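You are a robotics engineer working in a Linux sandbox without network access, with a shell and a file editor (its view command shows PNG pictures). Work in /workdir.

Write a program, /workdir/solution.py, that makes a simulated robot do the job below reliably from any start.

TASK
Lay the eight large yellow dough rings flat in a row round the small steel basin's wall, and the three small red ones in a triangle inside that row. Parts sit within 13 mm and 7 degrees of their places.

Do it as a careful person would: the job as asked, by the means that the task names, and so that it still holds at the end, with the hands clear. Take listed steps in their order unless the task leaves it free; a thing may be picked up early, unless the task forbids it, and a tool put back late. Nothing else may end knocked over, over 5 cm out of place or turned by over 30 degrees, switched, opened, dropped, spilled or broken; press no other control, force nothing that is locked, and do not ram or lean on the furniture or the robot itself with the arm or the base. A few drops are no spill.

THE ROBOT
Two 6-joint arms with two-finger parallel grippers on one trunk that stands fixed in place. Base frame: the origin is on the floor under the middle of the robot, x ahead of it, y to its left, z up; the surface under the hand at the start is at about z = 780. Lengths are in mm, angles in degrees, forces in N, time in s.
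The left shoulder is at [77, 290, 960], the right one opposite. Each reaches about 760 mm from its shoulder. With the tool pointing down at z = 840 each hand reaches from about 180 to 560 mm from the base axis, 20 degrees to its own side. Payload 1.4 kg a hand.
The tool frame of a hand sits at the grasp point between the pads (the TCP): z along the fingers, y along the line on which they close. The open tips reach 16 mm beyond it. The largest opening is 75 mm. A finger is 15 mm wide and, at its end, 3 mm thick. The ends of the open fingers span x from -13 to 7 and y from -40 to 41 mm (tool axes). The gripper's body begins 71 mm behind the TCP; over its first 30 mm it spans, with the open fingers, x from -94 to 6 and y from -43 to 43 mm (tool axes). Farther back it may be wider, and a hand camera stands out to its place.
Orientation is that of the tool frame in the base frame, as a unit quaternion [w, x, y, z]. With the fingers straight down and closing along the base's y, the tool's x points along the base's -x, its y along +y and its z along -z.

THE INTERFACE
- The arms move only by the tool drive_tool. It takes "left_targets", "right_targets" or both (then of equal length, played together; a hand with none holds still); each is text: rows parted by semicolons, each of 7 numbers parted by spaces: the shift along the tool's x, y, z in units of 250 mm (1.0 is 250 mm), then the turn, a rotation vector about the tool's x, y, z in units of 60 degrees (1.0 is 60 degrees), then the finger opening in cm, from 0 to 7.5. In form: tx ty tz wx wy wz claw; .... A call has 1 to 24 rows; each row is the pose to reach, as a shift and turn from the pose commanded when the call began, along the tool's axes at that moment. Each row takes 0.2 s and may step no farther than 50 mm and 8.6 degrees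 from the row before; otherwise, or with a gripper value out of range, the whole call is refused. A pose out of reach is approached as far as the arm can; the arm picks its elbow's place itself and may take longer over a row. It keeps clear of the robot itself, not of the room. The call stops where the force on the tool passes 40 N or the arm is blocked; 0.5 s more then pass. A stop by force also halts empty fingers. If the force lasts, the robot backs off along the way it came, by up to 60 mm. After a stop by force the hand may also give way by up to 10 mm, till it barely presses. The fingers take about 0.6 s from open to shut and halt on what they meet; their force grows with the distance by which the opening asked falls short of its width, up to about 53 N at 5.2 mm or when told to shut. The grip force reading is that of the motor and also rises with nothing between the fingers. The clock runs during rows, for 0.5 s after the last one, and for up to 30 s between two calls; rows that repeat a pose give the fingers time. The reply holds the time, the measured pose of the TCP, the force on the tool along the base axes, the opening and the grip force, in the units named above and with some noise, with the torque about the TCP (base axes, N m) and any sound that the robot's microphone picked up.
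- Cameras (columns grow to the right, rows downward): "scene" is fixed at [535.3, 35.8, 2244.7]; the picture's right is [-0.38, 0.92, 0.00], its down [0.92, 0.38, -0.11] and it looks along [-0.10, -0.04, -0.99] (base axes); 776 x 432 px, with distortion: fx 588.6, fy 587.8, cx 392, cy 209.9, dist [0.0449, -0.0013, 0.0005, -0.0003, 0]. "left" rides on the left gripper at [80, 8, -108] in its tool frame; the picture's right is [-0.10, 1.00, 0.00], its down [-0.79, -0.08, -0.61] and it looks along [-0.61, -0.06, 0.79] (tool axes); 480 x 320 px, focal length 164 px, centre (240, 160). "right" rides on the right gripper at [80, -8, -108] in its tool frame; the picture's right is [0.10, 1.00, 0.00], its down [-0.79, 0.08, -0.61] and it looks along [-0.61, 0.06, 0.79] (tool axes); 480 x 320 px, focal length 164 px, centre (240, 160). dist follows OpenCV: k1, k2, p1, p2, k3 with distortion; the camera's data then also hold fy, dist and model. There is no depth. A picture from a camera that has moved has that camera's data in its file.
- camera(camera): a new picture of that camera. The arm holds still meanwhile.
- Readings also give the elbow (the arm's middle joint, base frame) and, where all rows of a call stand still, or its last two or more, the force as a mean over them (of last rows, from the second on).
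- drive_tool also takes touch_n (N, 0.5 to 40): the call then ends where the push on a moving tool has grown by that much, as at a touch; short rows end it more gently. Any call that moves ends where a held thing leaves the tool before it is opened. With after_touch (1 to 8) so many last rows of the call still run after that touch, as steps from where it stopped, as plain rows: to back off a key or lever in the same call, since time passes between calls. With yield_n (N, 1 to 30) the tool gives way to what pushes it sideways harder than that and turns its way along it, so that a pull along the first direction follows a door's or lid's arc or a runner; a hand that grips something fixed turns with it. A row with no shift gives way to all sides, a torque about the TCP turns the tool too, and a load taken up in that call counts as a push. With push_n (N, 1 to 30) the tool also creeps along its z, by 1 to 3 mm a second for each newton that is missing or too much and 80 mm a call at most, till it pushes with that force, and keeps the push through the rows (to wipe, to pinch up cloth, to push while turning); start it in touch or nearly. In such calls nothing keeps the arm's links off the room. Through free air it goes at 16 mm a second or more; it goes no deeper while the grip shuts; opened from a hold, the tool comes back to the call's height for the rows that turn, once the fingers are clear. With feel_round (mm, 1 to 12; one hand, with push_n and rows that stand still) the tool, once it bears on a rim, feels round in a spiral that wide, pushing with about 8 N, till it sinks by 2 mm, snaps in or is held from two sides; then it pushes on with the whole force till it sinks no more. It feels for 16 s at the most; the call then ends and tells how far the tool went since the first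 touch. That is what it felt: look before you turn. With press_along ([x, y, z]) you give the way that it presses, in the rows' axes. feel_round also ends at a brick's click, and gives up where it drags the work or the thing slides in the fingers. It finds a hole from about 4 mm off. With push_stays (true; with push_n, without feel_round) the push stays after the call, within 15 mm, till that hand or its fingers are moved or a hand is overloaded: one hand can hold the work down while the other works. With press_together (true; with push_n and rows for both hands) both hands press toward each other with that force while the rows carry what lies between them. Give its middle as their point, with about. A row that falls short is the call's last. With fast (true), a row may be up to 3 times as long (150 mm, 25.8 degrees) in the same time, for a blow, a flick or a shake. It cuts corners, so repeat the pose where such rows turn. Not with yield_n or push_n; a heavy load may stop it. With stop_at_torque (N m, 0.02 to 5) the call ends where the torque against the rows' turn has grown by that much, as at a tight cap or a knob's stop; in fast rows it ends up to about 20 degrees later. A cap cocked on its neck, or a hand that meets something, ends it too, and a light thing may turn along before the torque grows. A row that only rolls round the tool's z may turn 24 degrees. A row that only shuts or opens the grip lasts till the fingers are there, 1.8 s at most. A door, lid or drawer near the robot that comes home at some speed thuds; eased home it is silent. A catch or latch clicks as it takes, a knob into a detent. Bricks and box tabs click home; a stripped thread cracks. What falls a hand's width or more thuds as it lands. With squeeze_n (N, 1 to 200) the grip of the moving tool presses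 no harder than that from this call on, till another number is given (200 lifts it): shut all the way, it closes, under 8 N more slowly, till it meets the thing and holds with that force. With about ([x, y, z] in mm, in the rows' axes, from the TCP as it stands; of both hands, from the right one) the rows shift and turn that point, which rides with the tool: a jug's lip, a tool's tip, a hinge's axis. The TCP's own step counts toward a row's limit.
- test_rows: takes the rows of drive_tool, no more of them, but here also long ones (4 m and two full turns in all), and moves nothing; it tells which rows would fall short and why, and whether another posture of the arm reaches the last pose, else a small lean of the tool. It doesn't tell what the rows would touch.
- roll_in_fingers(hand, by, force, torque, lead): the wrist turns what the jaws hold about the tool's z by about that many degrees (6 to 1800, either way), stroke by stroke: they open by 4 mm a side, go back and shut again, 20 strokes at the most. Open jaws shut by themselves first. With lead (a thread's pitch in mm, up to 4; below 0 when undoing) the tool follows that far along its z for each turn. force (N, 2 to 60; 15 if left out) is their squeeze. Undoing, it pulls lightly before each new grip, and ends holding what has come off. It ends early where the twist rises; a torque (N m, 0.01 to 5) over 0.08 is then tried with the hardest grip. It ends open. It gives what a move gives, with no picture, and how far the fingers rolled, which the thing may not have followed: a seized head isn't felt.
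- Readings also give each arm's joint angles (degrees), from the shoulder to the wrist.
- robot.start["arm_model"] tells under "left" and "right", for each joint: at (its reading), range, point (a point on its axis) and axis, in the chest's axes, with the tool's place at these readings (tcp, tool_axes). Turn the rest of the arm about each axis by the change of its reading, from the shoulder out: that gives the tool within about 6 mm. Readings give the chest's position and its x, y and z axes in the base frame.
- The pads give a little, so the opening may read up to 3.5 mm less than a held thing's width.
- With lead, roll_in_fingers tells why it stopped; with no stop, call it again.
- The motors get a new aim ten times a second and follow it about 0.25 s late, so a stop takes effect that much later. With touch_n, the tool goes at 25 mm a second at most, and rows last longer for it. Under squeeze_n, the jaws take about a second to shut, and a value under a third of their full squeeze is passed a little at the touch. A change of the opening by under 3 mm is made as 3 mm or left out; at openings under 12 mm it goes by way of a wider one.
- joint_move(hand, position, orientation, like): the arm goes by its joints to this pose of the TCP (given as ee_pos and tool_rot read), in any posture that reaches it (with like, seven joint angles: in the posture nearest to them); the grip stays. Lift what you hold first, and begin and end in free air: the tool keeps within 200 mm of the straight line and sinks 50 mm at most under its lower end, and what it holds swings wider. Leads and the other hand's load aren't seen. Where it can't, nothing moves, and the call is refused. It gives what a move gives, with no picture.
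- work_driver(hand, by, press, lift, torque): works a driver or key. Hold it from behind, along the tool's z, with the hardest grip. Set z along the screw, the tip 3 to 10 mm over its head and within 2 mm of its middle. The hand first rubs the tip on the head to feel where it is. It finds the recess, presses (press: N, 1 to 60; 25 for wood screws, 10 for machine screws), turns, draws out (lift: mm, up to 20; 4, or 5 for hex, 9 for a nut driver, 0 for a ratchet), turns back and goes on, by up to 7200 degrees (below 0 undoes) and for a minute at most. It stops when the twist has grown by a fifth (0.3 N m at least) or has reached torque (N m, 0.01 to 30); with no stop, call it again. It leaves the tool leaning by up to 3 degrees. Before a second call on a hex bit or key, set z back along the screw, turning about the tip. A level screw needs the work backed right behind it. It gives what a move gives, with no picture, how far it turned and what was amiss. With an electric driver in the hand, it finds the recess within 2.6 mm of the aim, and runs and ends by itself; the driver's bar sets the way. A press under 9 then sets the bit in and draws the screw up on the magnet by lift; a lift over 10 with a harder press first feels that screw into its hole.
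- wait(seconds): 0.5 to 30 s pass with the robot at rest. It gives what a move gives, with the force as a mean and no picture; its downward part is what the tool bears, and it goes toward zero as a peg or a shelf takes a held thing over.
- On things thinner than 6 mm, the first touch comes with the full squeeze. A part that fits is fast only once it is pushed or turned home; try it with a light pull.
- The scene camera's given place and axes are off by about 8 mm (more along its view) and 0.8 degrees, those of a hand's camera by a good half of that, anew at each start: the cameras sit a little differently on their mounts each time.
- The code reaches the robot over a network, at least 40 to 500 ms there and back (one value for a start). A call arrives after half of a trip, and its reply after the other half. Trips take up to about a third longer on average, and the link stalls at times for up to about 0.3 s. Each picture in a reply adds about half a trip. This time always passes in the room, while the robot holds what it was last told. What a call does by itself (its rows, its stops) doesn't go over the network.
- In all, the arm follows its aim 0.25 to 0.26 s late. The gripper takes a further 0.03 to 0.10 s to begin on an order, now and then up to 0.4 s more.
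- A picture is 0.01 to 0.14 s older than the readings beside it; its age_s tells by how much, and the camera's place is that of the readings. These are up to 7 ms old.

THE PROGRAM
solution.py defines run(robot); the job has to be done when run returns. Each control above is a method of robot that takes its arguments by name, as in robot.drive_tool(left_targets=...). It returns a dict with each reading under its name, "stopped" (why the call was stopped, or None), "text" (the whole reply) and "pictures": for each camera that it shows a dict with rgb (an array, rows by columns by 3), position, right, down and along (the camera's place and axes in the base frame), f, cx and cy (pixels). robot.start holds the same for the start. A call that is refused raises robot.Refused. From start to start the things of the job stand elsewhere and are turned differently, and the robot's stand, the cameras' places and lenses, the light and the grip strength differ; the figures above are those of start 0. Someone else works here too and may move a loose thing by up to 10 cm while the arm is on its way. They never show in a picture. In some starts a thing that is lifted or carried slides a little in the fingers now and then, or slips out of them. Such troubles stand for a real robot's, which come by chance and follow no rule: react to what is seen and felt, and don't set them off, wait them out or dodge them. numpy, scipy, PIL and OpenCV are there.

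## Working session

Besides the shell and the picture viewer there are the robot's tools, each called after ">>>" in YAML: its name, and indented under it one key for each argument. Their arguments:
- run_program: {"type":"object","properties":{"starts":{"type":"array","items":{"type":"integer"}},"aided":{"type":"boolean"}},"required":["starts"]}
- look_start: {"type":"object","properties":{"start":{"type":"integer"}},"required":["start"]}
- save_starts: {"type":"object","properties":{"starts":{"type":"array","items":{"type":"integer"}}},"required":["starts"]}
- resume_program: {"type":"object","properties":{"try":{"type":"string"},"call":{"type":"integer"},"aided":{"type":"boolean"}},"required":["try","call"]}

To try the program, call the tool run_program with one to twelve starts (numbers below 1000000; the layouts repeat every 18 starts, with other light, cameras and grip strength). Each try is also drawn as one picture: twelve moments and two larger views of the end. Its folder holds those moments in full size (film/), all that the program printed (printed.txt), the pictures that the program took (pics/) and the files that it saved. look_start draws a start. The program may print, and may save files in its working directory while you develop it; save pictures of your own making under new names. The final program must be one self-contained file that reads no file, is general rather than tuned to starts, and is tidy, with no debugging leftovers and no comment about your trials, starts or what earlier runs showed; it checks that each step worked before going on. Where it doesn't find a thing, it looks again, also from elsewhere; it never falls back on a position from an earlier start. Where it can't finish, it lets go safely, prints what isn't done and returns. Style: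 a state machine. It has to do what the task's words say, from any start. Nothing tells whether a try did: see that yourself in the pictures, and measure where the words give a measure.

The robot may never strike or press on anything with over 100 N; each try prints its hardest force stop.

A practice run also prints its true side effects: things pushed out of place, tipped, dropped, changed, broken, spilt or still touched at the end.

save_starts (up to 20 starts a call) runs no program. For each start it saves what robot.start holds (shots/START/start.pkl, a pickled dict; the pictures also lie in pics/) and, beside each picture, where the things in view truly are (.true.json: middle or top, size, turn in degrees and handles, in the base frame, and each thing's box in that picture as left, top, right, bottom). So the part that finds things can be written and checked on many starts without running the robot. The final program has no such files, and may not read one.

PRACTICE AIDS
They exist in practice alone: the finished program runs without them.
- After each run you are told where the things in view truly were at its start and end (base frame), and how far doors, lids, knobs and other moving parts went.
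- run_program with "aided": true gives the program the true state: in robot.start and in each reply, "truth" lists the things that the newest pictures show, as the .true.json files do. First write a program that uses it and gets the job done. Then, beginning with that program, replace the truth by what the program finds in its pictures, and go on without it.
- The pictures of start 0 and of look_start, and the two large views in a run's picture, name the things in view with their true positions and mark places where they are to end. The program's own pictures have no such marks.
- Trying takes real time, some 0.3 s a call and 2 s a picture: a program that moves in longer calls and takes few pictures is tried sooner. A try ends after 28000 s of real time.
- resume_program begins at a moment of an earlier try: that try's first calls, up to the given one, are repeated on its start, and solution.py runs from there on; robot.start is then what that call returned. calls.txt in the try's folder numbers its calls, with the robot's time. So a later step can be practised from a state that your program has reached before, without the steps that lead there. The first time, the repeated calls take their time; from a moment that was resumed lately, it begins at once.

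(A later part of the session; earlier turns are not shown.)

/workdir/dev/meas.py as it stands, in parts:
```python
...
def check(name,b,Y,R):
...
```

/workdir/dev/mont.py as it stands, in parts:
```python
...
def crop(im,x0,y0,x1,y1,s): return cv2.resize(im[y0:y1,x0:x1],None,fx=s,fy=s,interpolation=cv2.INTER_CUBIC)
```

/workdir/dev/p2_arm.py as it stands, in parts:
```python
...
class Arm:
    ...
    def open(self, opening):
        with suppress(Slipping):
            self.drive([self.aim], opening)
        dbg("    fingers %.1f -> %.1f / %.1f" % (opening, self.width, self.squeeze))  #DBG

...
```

View /tmp/m0.png

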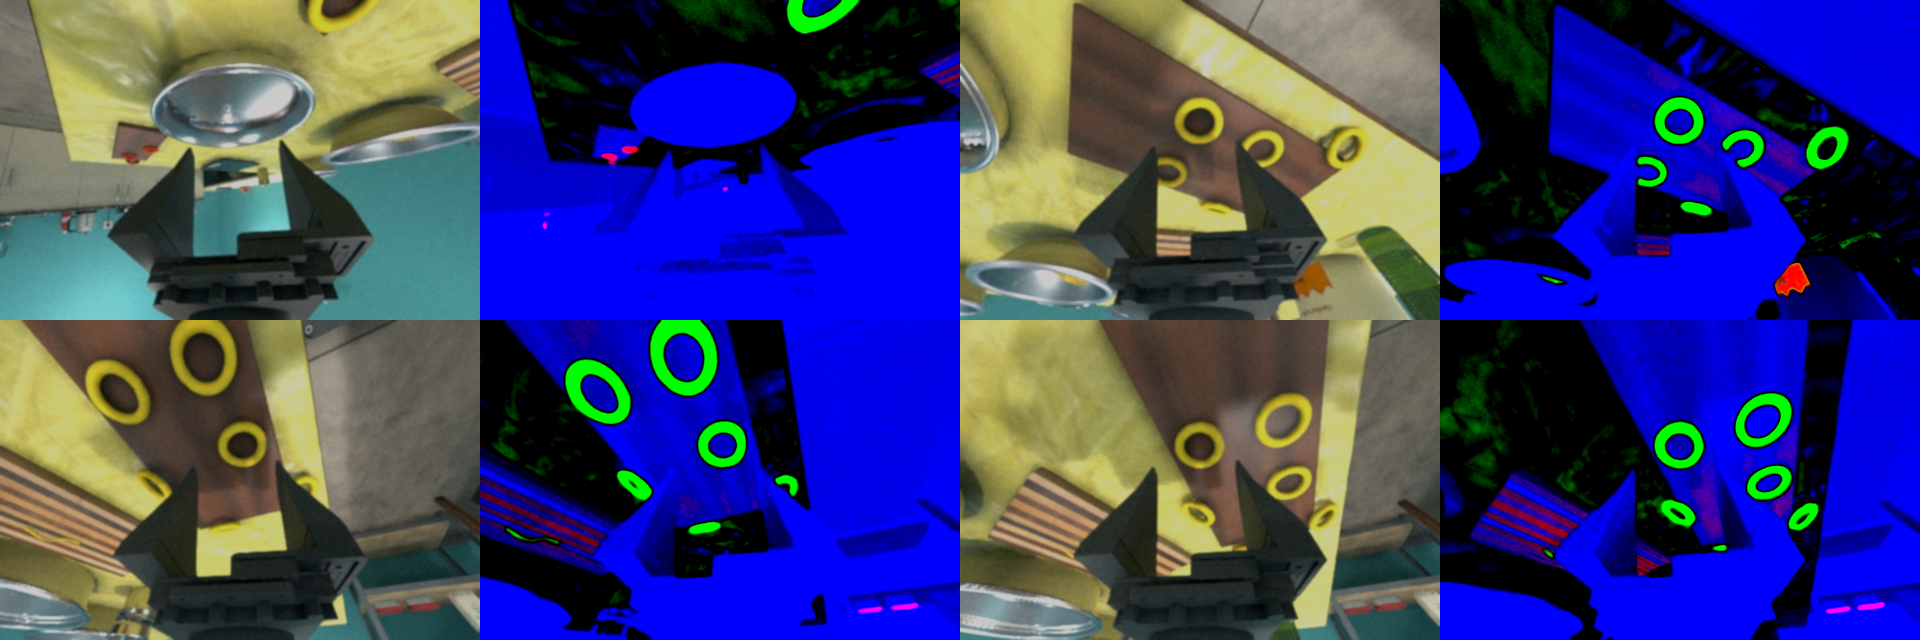

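>>> run_program:
  starts: [1046,1048,1055,1057,1059,1060,1061,1067,1068,1069,1076]

```text
start 1046: the program ran to its end; ended at 1206 s after 672 calls; force stops 0; side effects: none; picture: runs/058_start1046/film.png
truly, at the start (base frame, mm): small steel basin middle [559.0, -148.0, 799.0], turned -3.0 degrees; large yellow dough ring middle [383.0, 325.0, 793.0], turned 58.0 degrees; large yellow dough ring middle [430.0, 225.0, 797.0], turned -138.0 degrees; large yellow dough ring middle [429.0, 141.0, 797.0], turned -166.0 degrees; large yellow dough ring middle [422.0, 52.0, 797.0], turned 7.0 degrees; large yellow dough ring middle [516.0, 352.0, 796.0], turned -15.0 degrees; large yellow dough ring middle [562.0, 233.0, 795.0], turned -57.0 degrees; large yellow dough ring middle [516.0, 133.0, 797.0], turned -15.0 degrees; large yellow dough ring middle [518.0, 29.0, 797.0], turned -87.0 degrees; small red dough ring middle [486.0, -545.0, 793.0], turned -68.0 degrees; small red dough ring middle [497.0, -394.0, 797.0], turned 107.0 degrees; small red dough ring middle [466.0, -475.0, 797.0], turned 108.0 degrees; bottle cap middle [510.0, 592.0, 1028.0], turned -90.0 degrees; green water bottle middle [510.0, 592.0, 907.0], turned -90.0 degrees; narrow pastry board middle [471.0, -420.0, 786.0], turned -87.0 degrees; wide pastry board middle [472.0, 179.0, 786.0], turned -93.0 degrees
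truly, at the end (base frame, mm): small steel basin middle [558.0, -150.0, 799.0], turned -2.0 degrees; large yellow dough ring middle [503.0, -97.0, 789.0], turned 43.0 degrees; large yellow dough ring middle [556.0, -226.0, 789.0], turned -138.0 degrees; large yellow dough ring middle [612.0, -98.0, 789.0], turned 169.0 degrees; large yellow dough ring middle [632.0, -151.0, 789.0], turned 32.0 degrees; large yellow dough ring middle [559.0, -77.0, 789.0], turned -162.0 degrees; large yellow dough ring middle [483.0, -151.0, 789.0], turned 119.0 degrees; large yellow dough ring middle [505.0, -205.0, 789.0], turned -135.0 degrees; large yellow dough ring middle [607.0, -198.0, 789.0], turned 176.0 degrees; small red dough ring middle [550.0, -133.0, 789.0], turned -87.0 degrees; small red dough ring middle [547.0, -172.0, 789.0], turned -167.0 degrees; small red dough ring middle [583.0, -152.0, 789.0], turned 110.0 degrees; bottle cap middle [510.0, 592.0, 1028.0], turned -90.0 degrees; green water bottle middle [510.0, 592.0, 907.0], turned -90.0 degrees; narrow pastry board middle [471.0, -420.0, 786.0], turned -87.0 degrees
truly, parts that move: hanging ring turns from -1 (shut) to 100 (open) degrees: -0.4 at the start, -0.4 to -0.4 on the way, -0.4 at the end; kitchen scale tare button slides from 0 (shut) to 2 (open) mm: -0 at the start, -0 to -0 on the way, -0 at the end
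All rings lie in their places.

start 1048: the program ran to its end; ended at 1064 s after 533 calls; force stops 0; side effects: none; picture: runs/058_start1048/film.png
truly, at the start (base frame, mm): small steel basin middle [390.0, -143.0, 799.0], turned 6.0 degrees; large yellow dough ring middle [243.0, 354.0, 794.0], turned -117.0 degrees; large yellow dough ring middle [236.0, 246.0, 797.0], turned -94.0 degrees; large yellow dough ring middle [267.0, 148.0, 797.0], turned -166.0 degrees; large yellow dough ring middle [239.0, 53.0, 797.0], turned 127.0 degrees; large yellow dough ring middle [395.0, 358.0, 793.0], turned 36.0 degrees; large yellow dough ring middle [404.0, 221.0, 794.0], turned 23.0 degrees; large yellow dough ring middle [354.0, 139.0, 797.0], turned -16.0 degrees; large yellow dough ring middle [389.0, 47.0, 796.0], turned -166.0 degrees; small red dough ring middle [339.0, -358.0, 795.0], turned -122.0 degrees; small red dough ring middle [343.0, -472.0, 795.0], turned -54.0 degrees; small red dough ring middle [321.0, -554.0, 797.0], turned 151.0 degrees; wide pastry board middle [310.0, 185.0, 786.0], turned -93.0 degrees; narrow pastry board middle [292.0, -442.0, 786.0], turned -88.0 degrees; striped board middle [622.0, 259.0, 788.0], turned -73.0 degrees
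truly, at the end (base frame, mm): small steel basin middle [388.0, -144.0, 799.0], turned 7.0 degrees; large yellow dough ring middle [336.0, -88.0, 789.0], turned -157.0 degrees; large yellow dough ring middle [313.0, -139.0, 789.0], turned -30.0 degrees; large yellow dough ring middle [463.0, -142.0, 789.0], turned 170.0 degrees; large yellow dough ring middle [441.0, -198.0, 789.0], turned -123.0 degrees; large yellow dough ring middle [385.0, -68.0, 789.0], turned -29.0 degrees; large yellow dough ring middle [337.0, -190.0, 789.0], turned -83.0 degrees; large yellow dough ring middle [439.0, -90.0, 789.0], turned 26.0 degrees; large yellow dough ring middle [385.0, -220.0, 789.0], turned -135.0 degrees; small red dough ring middle [372.0, -122.0, 789.0], turned 173.0 degrees; small red dough ring middle [379.0, -164.0, 789.0], turned 29.0 degrees; small red dough ring middle [413.0, -142.0, 789.0], turned 169.0 degrees; bottle cap middle [360.0, 592.0, 1028.0], turned -90.0 degrees; green water bottle middle [360.0, 592.0, 907.0], turned -90.0 degrees; narrow pastry board middle [291.0, -443.0, 786.0], turned -89.0 degrees; pail handle middle [486.0, 752.0, 982.0], turned to -0.0 degrees (shut 0.0, open 200.0)
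truly, parts that move: pail handle turns from 0 (shut) to 200 (open) degrees: -0 at the start, -0 to -0 on the way, -0 at the end; kitchen scale tare button slides from 0 (shut) to 2 (open) mm: -0 at the start, -0 to -0 on the way, -0 at the end; hanging ring turns from -1 (shut) to 100 (open) degrees: -0.4 at the start, -0.4 to -0.4 on the way, -0.4 at the end
All rings lie in their places.

start 1055: the program ran to its end; ended at 997 s after 517 calls; force stops 0; side effects: none; picture: runs/058_start1055/film.png
truly, at the start (base frame, mm): small steel basin middle [492.0, -59.0, 799.0], turned -88.0 degrees; large yellow dough ring middle [454.0, 446.0, 797.0], turned -15.0 degrees; large yellow dough ring middle [426.0, 320.0, 797.0], turned -136.0 degrees; large yellow dough ring middle [429.0, 235.0, 797.0], turned -163.0 degrees; large yellow dough ring middle [374.0, 121.0, 793.0], turned 122.0 degrees; large yellow dough ring middle [547.0, 407.0, 797.0], turned 75.0 degrees; large yellow dough ring middle [516.0, 318.0, 797.0], turned -165.0 degrees; large yellow dough ring middle [516.0, 231.0, 797.0], turned -13.0 degrees; large yellow dough ring middle [514.0, 148.0, 797.0], turned -74.0 degrees; small red dough ring middle [476.0, -235.0, 797.0], turned -65.0 degrees; small red dough ring middle [416.0, -285.0, 797.0], turned -172.0 degrees; small red dough ring middle [509.0, -420.0, 792.0], turned 177.0 degrees; narrow pastry board middle [444.0, -324.0, 786.0], turned -85.0 degrees; bottle cap middle [510.0, 692.0, 1028.0], turned -90.0 degrees; green water bottle middle [510.0, 692.0, 907.0], turned -90.0 degrees; wide pastry board middle [470.0, 275.0, 786.0], turned -90.0 degrees
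truly, at the end (base frame, mm): small steel basin middle [492.0, -55.0, 799.0], turned -88.0 degrees; large yellow dough ring middle [437.0, -2.0, 789.0], turned -8.0 degrees; large yellow dough ring middle [444.0, -113.0, 789.0], turned -44.0 degrees; large yellow dough ring middle [494.0, -132.0, 789.0], turned -47.0 degrees; large yellow dough ring middle [568.0, -56.0, 789.0], turned 9.0 degrees; large yellow dough ring middle [417.0, -56.0, 789.0], turned 81.0 degrees; large yellow dough ring middle [546.0, -109.0, 789.0], turned -69.0 degrees; large yellow dough ring middle [491.0, 21.0, 789.0], turned -103.0 degrees; large yellow dough ring middle [545.0, -3.0, 789.0], turned -107.0 degrees; small red dough ring middle [517.0, -56.0, 789.0], turned 55.0 degrees; small red dough ring middle [478.0, -76.0, 789.0], turned -136.0 degrees; small red dough ring middle [481.0, -32.0, 789.0], turned -61.0 degrees; green water bottle middle [510.0, 692.0, 907.0], turned -90.0 degrees; narrow pastry board middle [444.0, -324.0, 786.0], turned -85.0 degrees
truly, parts that move: hanging ring turns from -1 (shut) to 100 (open) degrees: -0.4 at the start, -0.4 to -0.4 on the way, -0.4 at the end; kitchen scale tare button slides from 0 (shut) to 2 (open) mm: -0 at the start, -0 to -0 on the way, -0 at the end
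All rings lie in their places.

start 1057: the program ran to its end; ended at 853 s after 440 calls; force stops 0; side effects: none; picture: runs/058_start1057/film.png
truly, at the start (base frame, mm): small steel basin middle [398.0, -1.0, 799.0], turned 91.0 degrees; large yellow dough ring middle [305.0, 456.0, 797.0], turned 91.0 degrees; large yellow dough ring middle [297.0, 370.0, 797.0], turned 66.0 degrees; large yellow dough ring middle [345.0, 289.0, 797.0], turned -158.0 degrees; large yellow dough ring middle [349.0, 200.0, 797.0], turned 15.0 degrees; large yellow dough ring middle [397.0, 497.0, 797.0], turned -47.0 degrees; large yellow dough ring middle [445.0, 385.0, 797.0], turned -50.0 degrees; large yellow dough ring middle [454.0, 294.0, 797.0], turned -167.0 degrees; large yellow dough ring middle [467.0, 212.0, 797.0], turned 82.0 degrees; small red dough ring middle [416.0, -195.0, 793.0], turned 146.0 degrees; small red dough ring middle [400.0, -262.0, 793.0], turned 152.0 degrees; small red dough ring middle [362.0, -327.0, 797.0], turned 157.0 degrees; wide pastry board middle [382.0, 332.0, 786.0], turned -85.0 degrees; narrow pastry board middle [343.0, -269.0, 786.0], turned -105.0 degrees
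truly, at the end (base frame, mm): small steel basin middle [395.0, 0.0, 799.0], turned 91.0 degrees; large yellow dough ring middle [345.0, -58.0, 789.0], turned 132.0 degrees; large yellow dough ring middle [397.0, 77.0, 789.0], turned -23.0 degrees; large yellow dough ring middle [471.0, 0.0, 789.0], turned -135.0 degrees; large yellow dough ring middle [450.0, 52.0, 789.0], turned -118.0 degrees; large yellow dough ring middle [321.0, -2.0, 789.0], turned -160.0 degrees; large yellow dough ring middle [342.0, 53.0, 789.0], turned -50.0 degrees; large yellow dough ring middle [396.0, -76.0, 789.0], turned -83.0 degrees; large yellow dough ring middle [446.0, -53.0, 789.0], turned -8.0 degrees; small red dough ring middle [379.0, -27.0, 789.0], turned -164.0 degrees; small red dough ring middle [382.0, 19.0, 789.0], turned 118.0 degrees; small red dough ring middle [416.0, -3.0, 789.0], turned -78.0 degrees; bottle cap middle [410.0, 742.0, 1028.0], turned -90.0 degrees; green water bottle middle [410.0, 742.0, 907.0], turned -90.0 degrees; wide pastry board middle [382.0, 332.0, 786.0], turned -85.0 degrees; narrow pastry board middle [342.0, -270.0, 786.0], turned -105.0 degrees
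truly, parts that move: hanging ring turns from -1 (shut) to 100 (open) degrees: -0.4 at the start, -0.4 to -0.4 on the way, -0.4 at the end; kitchen scale tare button slides from 0 (shut) to 2 (open) mm: -0 at the start, -0 to -0 on the way, -0 at the end
All rings lie in their places.

start 1059: the program ran to its end; ended at 1082 s after 614 calls; force stops 0; side effects: none; picture: runs/058_start1059/film.png
truly, at the start (base frame, mm): small steel basin middle [497.0, -150.0, 799.0], turned 8.0 degrees; large yellow dough ring middle [353.0, 360.0, 792.0], turned 175.0 degrees; large yellow dough ring middle [384.0, 223.0, 797.0], turned -136.0 degrees; large yellow dough ring middle [386.0, 138.0, 797.0], turned -163.0 degrees; large yellow dough ring middle [382.0, 50.0, 797.0], turned 10.0 degrees; large yellow dough ring middle [497.0, 322.0, 797.0], turned -138.0 degrees; large yellow dough ring middle [481.0, 208.0, 797.0], turned 85.0 degrees; large yellow dough ring middle [473.0, 134.0, 797.0], turned -13.0 degrees; large yellow dough ring middle [470.0, 51.0, 797.0], turned -75.0 degrees; small red dough ring middle [447.0, -326.0, 797.0], turned -81.0 degrees; small red dough ring middle [458.0, -476.0, 797.0], turned 23.0 degrees; small red dough ring middle [410.0, -547.0, 793.0], turned -78.0 degrees; bottle cap middle [460.0, 592.0, 1028.0], turned -90.0 degrees; green water bottle middle [460.0, 592.0, 907.0], turned -90.0 degrees; narrow pastry board middle [446.0, -429.0, 786.0], turned -84.0 degrees; wide pastry board middle [428.0, 178.0, 786.0], turned -90.0 degrees
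truly, at the end (base frame, mm): small steel basin middle [501.0, -146.0, 799.0], turned 8.0 degrees; large yellow dough ring middle [497.0, -70.0, 789.0], turned 19.0 degrees; large yellow dough ring middle [499.0, -223.0, 789.0], turned 1.0 degrees; large yellow dough ring middle [552.0, -94.0, 789.0], turned -112.0 degrees; large yellow dough ring middle [575.0, -147.0, 789.0], turned 52.0 degrees; large yellow dough ring middle [425.0, -149.0, 789.0], turned -154.0 degrees; large yellow dough ring middle [448.0, -96.0, 789.0], turned 84.0 degrees; large yellow dough ring middle [450.0, -203.0, 789.0], turned 18.0 degrees; large yellow dough ring middle [551.0, -200.0, 789.0], turned 178.0 degrees; small red dough ring middle [527.0, -149.0, 789.0], turned -81.0 degrees; small red dough ring middle [489.0, -124.0, 789.0], turned 34.0 degrees; small red dough ring middle [488.0, -169.0, 789.0], turned 98.0 degrees; green water bottle middle [460.0, 592.0, 907.0], turned -90.0 degrees; narrow pastry board middle [446.0, -429.0, 786.0], turned -84.0 degrees
truly, parts that move: hanging ring turns from -1 (shut) to 100 (open) degrees: -0.4 at the start, -0.4 to -0.4 on the way, -0.4 at the end; kitchen scale tare button slides from 0 (shut) to 2 (open) mm: -0 at the start, -0 to -0 on the way, -0 at the end
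All rings lie in their places.

start 1060: the program ran to its end; ended at 1204 s after 609 calls; force stops 0; side effects: none; picture: runs/058_start1060/film.png
truly, at the start (base frame, mm): small steel basin middle [460.0, -150.0, 799.0], turned -90.0 degrees; large yellow dough ring middle [375.0, 333.0, 797.0], turned -21.0 degrees; large yellow dough ring middle [332.0, 220.0, 795.0], turned -113.0 degrees; large yellow dough ring middle [379.0, 135.0, 797.0], turned -163.0 degrees; large yellow dough ring middle [376.0, 46.0, 797.0], turned 10.0 degrees; large yellow dough ring middle [464.0, 361.0, 793.0], turned -47.0 degrees; large yellow dough ring middle [502.0, 271.0, 797.0], turned 143.0 degrees; large yellow dough ring middle [466.0, 131.0, 797.0], turned -13.0 degrees; large yellow dough ring middle [496.0, 15.0, 795.0], turned -4.0 degrees; small red dough ring middle [442.0, -320.0, 797.0], turned 104.0 degrees; small red dough ring middle [351.0, -454.0, 792.0], turned 163.0 degrees; small red dough ring middle [375.0, -556.0, 792.0], turned -58.0 degrees; bottle cap middle [460.0, 592.0, 1028.0], turned -90.0 degrees; green water bottle middle [460.0, 592.0, 907.0], turned -90.0 degrees; wide pastry board middle [420.0, 175.0, 786.0], turned -90.0 degrees; narrow pastry board middle [405.0, -425.0, 786.0], turned -90.0 degrees
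truly, at the end (base frame, mm): small steel basin middle [459.0, -150.0, 799.0], turned -90.0 degrees; large yellow dough ring middle [407.0, -206.0, 789.0], turned -52.0 degrees; large yellow dough ring middle [403.0, -98.0, 789.0], turned -3.0 degrees; large yellow dough ring middle [512.0, -204.0, 789.0], turned 10.0 degrees; large yellow dough ring middle [535.0, -148.0, 789.0], turned 4.0 degrees; large yellow dough ring middle [458.0, -74.0, 789.0], turned 149.0 degrees; large yellow dough ring middle [383.0, -152.0, 789.0], turned -82.0 degrees; large yellow dough ring middle [460.0, -226.0, 789.0], turned 30.0 degrees; large yellow dough ring middle [512.0, -99.0, 789.0], turned 108.0 degrees; small red dough ring middle [485.0, -152.0, 789.0], turned 8.0 degrees; small red dough ring middle [445.0, -128.0, 789.0], turned -110.0 degrees; small red dough ring middle [445.0, -172.0, 789.0], turned 94.0 degrees; bottle cap middle [460.0, 592.0, 1028.0], turned -90.0 degrees; green water bottle middle [460.0, 592.0, 907.0], turned -90.0 degrees; narrow pastry board middle [405.0, -425.0, 786.0], turned -90.0 degrees
truly, parts that move: hanging ring turns from -1 (shut) to 100 (open) degrees: -0.4 at the start, -0.4 to -0.4 on the way, -0.4 at the end; kitchen scale tare button slides from 0 (shut) to 2 (open) mm: -0 at the start, -0 to -0 on the way, -0 at the end
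All rings lie in their places.

start 1061: the program ran to its end; ended at 889 s after 500 calls; force stops 0; side effects: none; picture: runs/058_start1061/film.png
truly, at the start (base frame, mm): small steel basin middle [360.0, -150.0, 799.0], turned -90.0 degrees; large yellow dough ring middle [283.0, 325.0, 797.0], turned 177.0 degrees; large yellow dough ring middle [244.0, 215.0, 797.0], turned 86.0 degrees; large yellow dough ring middle [231.0, 127.0, 795.0], turned -43.0 degrees; large yellow dough ring middle [276.0, 46.0, 797.0], turned 10.0 degrees; large yellow dough ring middle [382.0, 358.0, 793.0], turned 63.0 degrees; large yellow dough ring middle [366.0, 218.0, 797.0], turned -165.0 degrees; large yellow dough ring middle [366.0, 131.0, 797.0], turned -13.0 degrees; large yellow dough ring middle [384.0, 22.0, 797.0], turned -125.0 degrees; small red dough ring middle [280.0, -359.0, 793.0], turned 37.0 degrees; small red dough ring middle [360.0, -456.0, 797.0], turned -111.0 degrees; small red dough ring middle [348.0, -519.0, 797.0], turned -71.0 degrees; wide pastry board middle [320.0, 175.0, 786.0], turned -90.0 degrees; narrow pastry board middle [320.0, -474.0, 786.0], turned -94.0 degrees
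truly, at the end (base frame, mm): small steel basin middle [362.0, -150.0, 799.0], turned -90.0 degrees; large yellow dough ring middle [308.0, -202.0, 789.0], turned 58.0 degrees; large yellow dough ring middle [415.0, -98.0, 789.0], turned 80.0 degrees; large yellow dough ring middle [306.0, -98.0, 789.0], turned -53.0 degrees; large yellow dough ring middle [412.0, -206.0, 789.0], turned 111.0 degrees; large yellow dough ring middle [362.0, -75.0, 789.0], turned -92.0 degrees; large yellow dough ring middle [287.0, -153.0, 789.0], turned -64.0 degrees; large yellow dough ring middle [358.0, -223.0, 789.0], turned 4.0 degrees; large yellow dough ring middle [438.0, -150.0, 789.0], turned 103.0 degrees; small red dough ring middle [351.0, -126.0, 789.0], turned 138.0 degrees; small red dough ring middle [384.0, -150.0, 789.0], turned 20.0 degrees; small red dough ring middle [349.0, -170.0, 789.0], turned 2.0 degrees; bottle cap middle [360.0, 592.0, 1028.0], turned -90.0 degrees; green water bottle middle [360.0, 592.0, 907.0], turned -90.0 degrees; narrow pastry board middle [320.0, -474.0, 786.0], turned -94.0 degrees; pail handle middle [486.0, 752.0, 982.0], turned to -0.0 degrees (shut 0.0, open 200.0)
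truly, parts that move: pail handle turns from 0 (shut) to 200 (open) degrees: -0 at the start, -0 to -0 on the way, -0 at the end; hanging ring turns from -1 (shut) to 100 (open) degrees: -0.4 at the start, -0.4 to -0.4 on the way, -0.4 at the end; kitchen scale tare button slides from 0 (shut) to 2 (open) mm: -0 at the start, -0 to -0 on the way, -0 at the end
All rings lie in their places.

start 1067: the program ran to its end; ended at 1050 s after 603 calls; force stops 0; side effects: none; picture: runs/058_start1067/film.png
truly, at the start (base frame, mm): small steel basin middle [455.0, -66.0, 799.0], turned -87.0 degrees; large yellow dough ring middle [394.0, 383.0, 797.0], turned -168.0 degrees; large yellow dough ring middle [395.0, 299.0, 797.0], turned -133.0 degrees; large yellow dough ring middle [402.0, 215.0, 797.0], turned -160.0 degrees; large yellow dough ring middle [391.0, 114.0, 797.0], turned 30.0 degrees; large yellow dough ring middle [477.0, 389.0, 797.0], turned 94.0 degrees; large yellow dough ring middle [485.0, 302.0, 797.0], turned -162.0 degrees; large yellow dough ring middle [489.0, 215.0, 797.0], turned -10.0 degrees; large yellow dough ring middle [517.0, 127.0, 797.0], turned 8.0 degrees; small red dough ring middle [421.0, -357.0, 797.0], turned 94.0 degrees; small red dough ring middle [410.0, -463.0, 797.0], turned -58.0 degrees; small red dough ring middle [352.0, -506.0, 797.0], turned -42.0 degrees; wide pastry board middle [441.0, 257.0, 786.0], turned -87.0 degrees; narrow pastry board middle [425.0, -409.0, 786.0], turned -114.0 degrees
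truly, at the end (base frame, mm): small steel basin middle [455.0, -70.0, 799.0], turned -86.0 degrees; large yellow dough ring middle [506.0, -14.0, 789.0], turned -132.0 degrees; large yellow dough ring middle [458.0, -146.0, 789.0], turned -73.0 degrees; large yellow dough ring middle [398.0, -19.0, 789.0], turned 163.0 degrees; large yellow dough ring middle [530.0, -65.0, 789.0], turned 68.0 degrees; large yellow dough ring middle [408.0, -126.0, 789.0], turned 125.0 degrees; large yellow dough ring middle [509.0, -122.0, 789.0], turned 79.0 degrees; large yellow dough ring middle [451.0, 7.0, 789.0], turned -93.0 degrees; large yellow dough ring middle [378.0, -73.0, 789.0], turned 14.0 degrees; small red dough ring middle [482.0, -69.0, 789.0], turned 59.0 degrees; small red dough ring middle [443.0, -90.0, 789.0], turned -22.0 degrees; small red dough ring middle [443.0, -47.0, 789.0], turned 71.0 degrees; green water bottle middle [460.0, 642.0, 907.0], turned -90.0 degrees; narrow pastry board middle [426.0, -410.0, 786.0], turned -114.0 degrees
truly, parts that move: hanging ring turns from -1 (shut) to 100 (open) degrees: -0.4 at the start, -0.4 to -0.4 on the way, -0.4 at the end; kitchen scale tare button slides from 0 (shut) to 2 (open) mm: -0 at the start, -0 to -0 on the way, -0 at the end
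carry was cut short: the hand fell short of its goal
All rings lie in their places.

start 1068: the program ran to its end; ended at 830 s after 473 calls; force stops 0; side effects: none; picture: runs/058_start1068/film.png
truly, at the start (base frame, mm): small steel basin middle [376.0, -44.0, 799.0], turned -95.0 degrees; large yellow dough ring middle [258.0, 451.0, 797.0], turned -152.0 degrees; large yellow dough ring middle [269.0, 334.0, 797.0], turned -134.0 degrees; large yellow dough ring middle [273.0, 250.0, 797.0], turned -162.0 degrees; large yellow dough ring middle [224.0, 156.0, 794.0], turned 0.0 degrees; large yellow dough ring middle [405.0, 421.0, 793.0], turned -43.0 degrees; large yellow dough ring middle [359.0, 334.0, 797.0], turned -163.0 degrees; large yellow dough ring middle [361.0, 248.0, 797.0], turned -11.0 degrees; large yellow dough ring middle [405.0, 170.0, 795.0], turned 15.0 degrees; small red dough ring middle [352.0, -257.0, 791.0], turned 153.0 degrees; small red dough ring middle [278.0, -259.0, 797.0], turned 71.0 degrees; small red dough ring middle [304.0, -422.0, 797.0], turned 49.0 degrees; wide pastry board middle [314.0, 291.0, 786.0], turned -89.0 degrees; narrow pastry board middle [288.0, -323.0, 786.0], turned -95.0 degrees; dough scrap middle [676.0, 83.0, 794.0]; striped board middle [622.0, 359.0, 788.0], turned -73.0 degrees
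truly, at the end (base frame, mm): small steel basin middle [375.0, -44.0, 799.0], turned -95.0 degrees; large yellow dough ring middle [324.0, -102.0, 789.0], turned -112.0 degrees; large yellow dough ring middle [448.0, -44.0, 789.0], turned 45.0 degrees; large yellow dough ring middle [375.0, -118.0, 789.0], turned 23.0 degrees; large yellow dough ring middle [301.0, -48.0, 789.0], turned -5.0 degrees; large yellow dough ring middle [321.0, 8.0, 789.0], turned -99.0 degrees; large yellow dough ring middle [428.0, 11.0, 789.0], turned 115.0 degrees; large yellow dough ring middle [375.0, 32.0, 789.0], turned -52.0 degrees; large yellow dough ring middle [426.0, -97.0, 789.0], turned -42.0 degrees; small red dough ring middle [365.0, -23.0, 789.0], turned -80.0 degrees; small red dough ring middle [363.0, -66.0, 789.0], turned 76.0 degrees; small red dough ring middle [399.0, -44.0, 789.0], turned -177.0 degrees; bottle cap middle [360.0, 692.0, 1028.0], turned -90.0 degrees; green water bottle middle [360.0, 692.0, 907.0], turned -90.0 degrees; narrow pastry board middle [288.0, -323.0, 786.0], turned -95.0 degrees; wide pastry board middle [313.0, 292.0, 786.0], turned -89.0 degrees
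truly, parts that move: hanging ring turns from -1 (shut) to 100 (open) degrees: -0.4 at the start, -0.4 to -0.4 on the way, -0.4 at the end; kitchen scale tare button slides from 0 (shut) to 2 (open) mm: -0 at the start, -0 to -0 on the way, -0 at the end
calibrate was cut short: the hand fell short of its goal
All rings lie in their places.

start 1069: the program ran to its end; ended at 1154 s after 561 calls; force stops 0; side effects: none; picture: runs/058_start1069/film.png
truly, at the start (base frame, mm): small steel basin middle [466.0, -108.0, 799.0], turned -93.0 degrees; large yellow dough ring middle [328.0, 400.0, 797.0], turned -62.0 degrees; large yellow dough ring middle [311.0, 316.0, 797.0], turned -175.0 degrees; large yellow dough ring middle [273.0, 215.0, 793.0], turned -140.0 degrees; large yellow dough ring middle [321.0, 107.0, 797.0], turned -123.0 degrees; large yellow dough ring middle [441.0, 368.0, 797.0], turned 81.0 degrees; large yellow dough ring middle [428.0, 281.0, 797.0], turned -175.0 degrees; large yellow dough ring middle [431.0, 200.0, 797.0], turned 85.0 degrees; large yellow dough ring middle [443.0, 85.0, 793.0], turned -111.0 degrees; small red dough ring middle [296.0, -387.0, 791.0], turned 18.0 degrees; small red dough ring middle [377.0, -307.0, 797.0], turned -79.0 degrees; small red dough ring middle [398.0, -500.0, 792.0], turned -165.0 degrees; wide pastry board middle [375.0, 247.0, 786.0], turned -100.0 degrees; narrow pastry board middle [355.0, -375.0, 786.0], turned -90.0 degrees
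truly, at the end (base frame, mm): small steel basin middle [465.0, -108.0, 799.0], turned -93.0 degrees; large yellow dough ring middle [412.0, -163.0, 789.0], turned 26.0 degrees; large yellow dough ring middle [389.0, -109.0, 789.0], turned 163.0 degrees; large yellow dough ring middle [521.0, -160.0, 789.0], turned 2.0 degrees; large yellow dough ring middle [540.0, -107.0, 789.0], turned -81.0 degrees; large yellow dough ring middle [466.0, -32.0, 789.0], turned -4.0 degrees; large yellow dough ring middle [467.0, -184.0, 789.0], turned 74.0 degrees; large yellow dough ring middle [413.0, -54.0, 789.0], turned 43.0 degrees; large yellow dough ring middle [518.0, -55.0, 789.0], turned -69.0 degrees; small red dough ring middle [452.0, -86.0, 789.0], turned -92.0 degrees; small red dough ring middle [491.0, -111.0, 789.0], turned -72.0 degrees; small red dough ring middle [455.0, -131.0, 789.0], turned -30.0 degrees; green water bottle middle [410.0, 642.0, 907.0], turned -90.0 degrees; narrow pastry board middle [355.0, -374.0, 786.0], turned -90.0 degrees; wide pastry board middle [375.0, 248.0, 786.0], turned -100.0 degrees
truly, parts that move: kitchen scale tare button slides from 0 (shut) to 2 (open) mm: -0 at the start, -0 to -0 on the way, -0 at the end; hanging ring turns from -1 (shut) to 100 (open) degrees: -0.4 at the start, -0.4 to -0.4 on the way, -0.4 at the end
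All rings lie in their places.

start 1076: the program ran to its end; ended at 1024 s after 529 calls; force stops 0; side effects: none; picture: runs/058_start1076/film.png
truly, at the start (base frame, mm): small steel basin middle [449.0, -52.0, 799.0], turned 88.0 degrees; large yellow dough ring middle [302.0, 459.0, 792.0], turned -30.0 degrees; large yellow dough ring middle [344.0, 331.0, 797.0], turned -135.0 degrees; large yellow dough ring middle [348.0, 246.0, 797.0], turned -162.0 degrees; large yellow dough ring middle [346.0, 158.0, 797.0], turned 11.0 degrees; large yellow dough ring middle [460.0, 453.0, 794.0], turned 79.0 degrees; large yellow dough ring middle [467.0, 330.0, 797.0], turned -36.0 degrees; large yellow dough ring middle [435.0, 244.0, 797.0], turned -12.0 degrees; large yellow dough ring middle [434.0, 161.0, 797.0], turned -73.0 degrees; small red dough ring middle [414.0, -281.0, 797.0], turned -25.0 degrees; small red dough ring middle [303.0, -401.0, 793.0], turned 121.0 degrees; small red dough ring middle [398.0, -455.0, 794.0], turned 40.0 degrees; bottle cap middle [410.0, 692.0, 1028.0], turned -90.0 degrees; green water bottle middle [410.0, 692.0, 907.0], turned -90.0 degrees; wide pastry board middle [389.0, 287.0, 786.0], turned -89.0 degrees; narrow pastry board middle [359.0, -380.0, 786.0], turned -99.0 degrees
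truly, at the end (base frame, mm): small steel basin middle [447.0, -54.0, 799.0], turned 89.0 degrees; large yellow dough ring middle [496.0, 5.0, 789.0], turned 92.0 degrees; large yellow dough ring middle [501.0, -108.0, 789.0], turned 141.0 degrees; large yellow dough ring middle [398.0, -110.0, 789.0], turned -130.0 degrees; large yellow dough ring middle [520.0, -52.0, 789.0], turned -25.0 degrees; large yellow dough ring middle [393.0, -5.0, 789.0], turned 46.0 degrees; large yellow dough ring middle [372.0, -61.0, 789.0], turned 168.0 degrees; large yellow dough ring middle [445.0, 21.0, 789.0], turned -34.0 degrees; large yellow dough ring middle [449.0, -131.0, 789.0], turned 112.0 degrees; small red dough ring middle [468.0, -56.0, 789.0], turned -26.0 degrees; small red dough ring middle [434.0, -77.0, 789.0], turned 148.0 degrees; small red dough ring middle [434.0, -29.0, 789.0], turned -171.0 degrees; green water bottle middle [410.0, 692.0, 907.0], turned -90.0 degrees; narrow pastry board middle [359.0, -379.0, 786.0], turned -99.0 degrees; wide pastry board middle [389.0, 287.0, 786.0], turned -89.0 degrees
truly, parts that move: hanging ring turns from -1 (shut) to 100 (open) degrees: -0.4 at the start, -0.4 to -0.4 on the way, -0.4 at the end; kitchen scale tare button slides from 0 (shut) to 2 (open) mm: -0 at the start, -0 to -0 on the way, -0 at the end
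All rings lie in their places.
```

```bash
cd /workdir; ls; cat dev/meas.py; ls -d */058* 058* 2>/dev/null | head -30; python -m py_compile solution.py && echo compiled; wc -l solution.py
```

```text
__pycache__
dev
pics
runs
shots
solution.py
start0
import numpy as np
def check(name,b,Y,R):
    b=complex(*b); out=[]
    for P,rad in ((Y,75),(R,25.5)):
        z=np.array([complex(*p) for p in P])-b; n=len(z)
        ph=np.angle(np.sum((z/abs(z))**n))/n
        places=rad*np.exp(1j*(ph+2*np.pi*np.arange(n)/n)); D=abs(z[:,None]-places)
        out.append('%d rings, %d places, worst %.1f mm, r %.0f-%.0f'%(n,len(set(D.argmin(1))),D.min(1).max(),abs(z).min(),abs(z).max()))
    print(name,' | '.join(out))
runs/058_start1046
runs/058_start1048
runs/058_start1055
runs/058_start1057
runs/058_start1059
runs/058_start1060
runs/058_start1061
runs/058_start1067
runs/058_start1068
runs/058_start1069
runs/058_start1076
compiled
1858 solution.py
```

```bash
cd /workdir; find . -maxdepth 3 -path '*058*' | head -60
```

```text
./runs/058_start1076
./runs/058_start1076/film
./runs/058_start1076/calls.txt
./runs/058_start1076/solution.py
./runs/058_start1076/printed.txt
./runs/058_start1076/pics
./runs/058_start1076/film.png
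./runs/058_start1068
./runs/058_start1068/film
./runs/058_start1068/calls.txt
./runs/058_start1068/solution.py
./runs/058_start1068/printed.txt
./runs/058_start1068/pics
./runs/058_start1068/film.png
./runs/058_start1059
./runs/058_start1059/film
./runs/058_start1059/calls.txt
./runs/058_start1059/solution.py
./runs/058_start1059/printed.txt
./runs/058_start1059/pics
./runs/058_start1059/film.png
./runs/058_start1060
./runs/058_start1060/film
./runs/058_start1060/calls.txt
./runs/058_start1060/solution.py
./runs/058_start1060/printed.txt
./runs/058_start1060/pics
./runs/058_start1060/film.png
./runs/058_start1061
./runs/058_start1061/film
./runs/058_start1061/calls.txt
./runs/058_start1061/solution.py
./runs/058_start1061/printed.txt
./runs/058_start1061/pics
./runs/058_start1061/film.png
./runs/058_start1046
./runs/058_start1046/film
./runs/058_start1046/calls.txt
./runs/058_start1046/solution.py
./runs/058_start1046/printed.txt
./runs/058_start1046/pics
./runs/058_start1046/film.png
./runs/058_start1048
./runs/058_start1048/film
./runs/058_start1048/calls.txt
./runs/058_start1048/solution.py
./runs/058_start1048/printed.txt
./runs/058_start1048/pics
./runs/058_start1048/film.png
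./runs/058_start1055
./runs/058_start1055/film
./runs/058_start1055/calls.txt
./runs/058_start1055/solution.py
./runs/058_start1055/printed.txt
./runs/058_start1055/pics
./runs/058_start1055/film.png
./runs/058_start1067
./runs/058_start1067/film
./runs/058_start1067/calls.txt
./runs/058_start1067/solution.py
```

```bash
cd /workdir; for d in runs/058_*; do cmp -s $d/solution.py solution.py && echo "$d same" || echo "$d DIFFERS"; done; ls runs/058_start1067/film; for d in runs/058_*; do echo "== $d"; tail -n 4 $d/printed.txt; done; grep -n "open(\|np.load\|imread\|imwrite\|pickle\|truth" solution.py
```

```text
runs/058_start1046 same
runs/058_start1048 same
runs/058_start1055 same
runs/058_start1057 same
runs/058_start1059 same
runs/058_start1060 same
runs/058_start1061 same
runs/058_start1067 same
runs/058_start1068 same
runs/058_start1069 same
runs/058_start1076 same
00_0s.png
01_48s.png
02_100s.png
03_177s.png
04_272s.png
05_389s.png
06_529s.png
07_622s.png
08_728s.png
09_846s.png
10_985s.png
11_1050s.png
== runs/058_start1046
All rings lie in their places.
== runs/058_start1048
All rings lie in their places.
== runs/058_start1055
All rings lie in their places.
== runs/058_start1057
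All rings lie in their places.
== runs/058_start1059
All rings lie in their places.
== runs/058_start1060
All rings lie in their places.
== runs/058_start1061
All rings lie in their places.
== runs/058_start1067
carry was cut short: the hand fell short of its goal
All rings lie in their places.
== runs/058_start1068
calibrate was cut short: the hand fell short of its goal
All rings lie in their places.
== runs/058_start1069
All rings lie in their places.
== runs/058_start1076
All rings lie in their places.
861:    def open(self, opening):
871:        self.open(grip + 2 * STEP)
876:                self.open(self.width - ASKED_STEP)
883:        self.open(opening)
927:        self.open(12.0)
1526:                    arm.open(75.0)
1631:        arm.open(SLIDING_OPENING)
1648:        arm.open(approach_opening(self.table, ring))
```

View /workdir/runs/058_start1067/film.png

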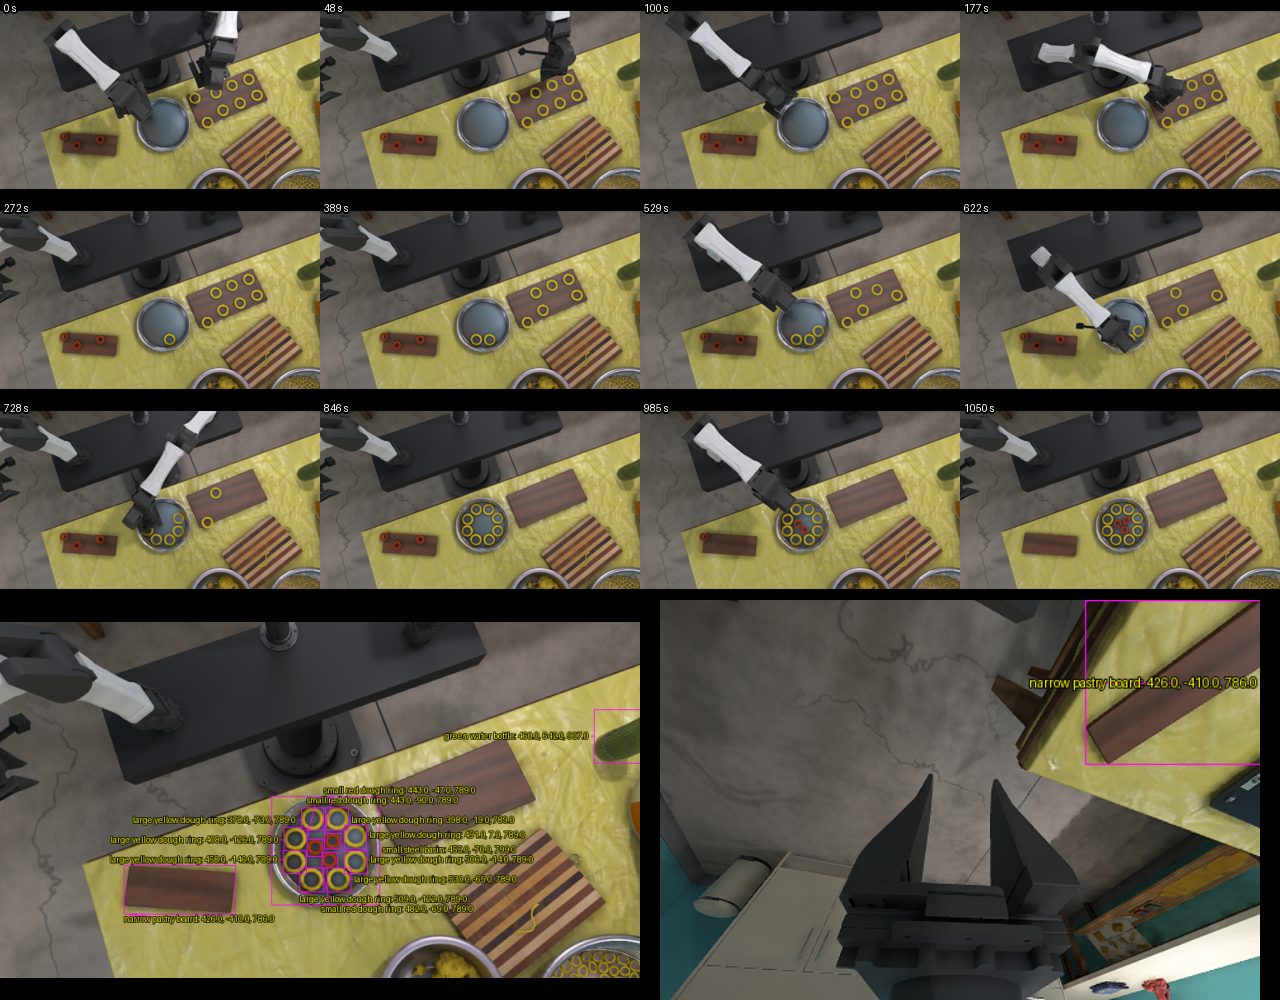

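```bash
cd /workdir; python - <<'E'
import glob,sys
from PIL import Image, ImageDraw
sys.path.insert(0,'dev')
from meas import check
check('1067',(455,-70),[(378,-73),(398,-19),(451,7),(506,-14),(530,-65),(509,-122),(459,-146),(403,-126)],[(443,-47),(443,-90),(482,-69)])
ds=sorted(glob.glob('runs/058_*'))
W,H=640,356
sheet=Image.new('RGB',(W*3,H*4))
for i,d in enumerate(ds):
    im=Image.open(d+'/film.png').convert('RGB').crop((0,622,640,978))
    f=sorted(glob.glob(d+'/film/11_*'))[0]
    im=Image.open(f).convert('RGB').resize((W,H),Image.LANCZOS)
    ImageDraw.Draw(im).text((5,5),d[-4:],fill=(255,255,255))
    sheet.paste(im,((i%3)*W,(i//3)*H))
sheet.save('dev/ends058.png')
print(Image.open(f).size)
E
```

```text
1067 8 rings, 8 places, worst 2.2 mm, r 75-77 | 3 rings, 3 places, worst 2.2 mm, r 23-27
(640, 400)
```

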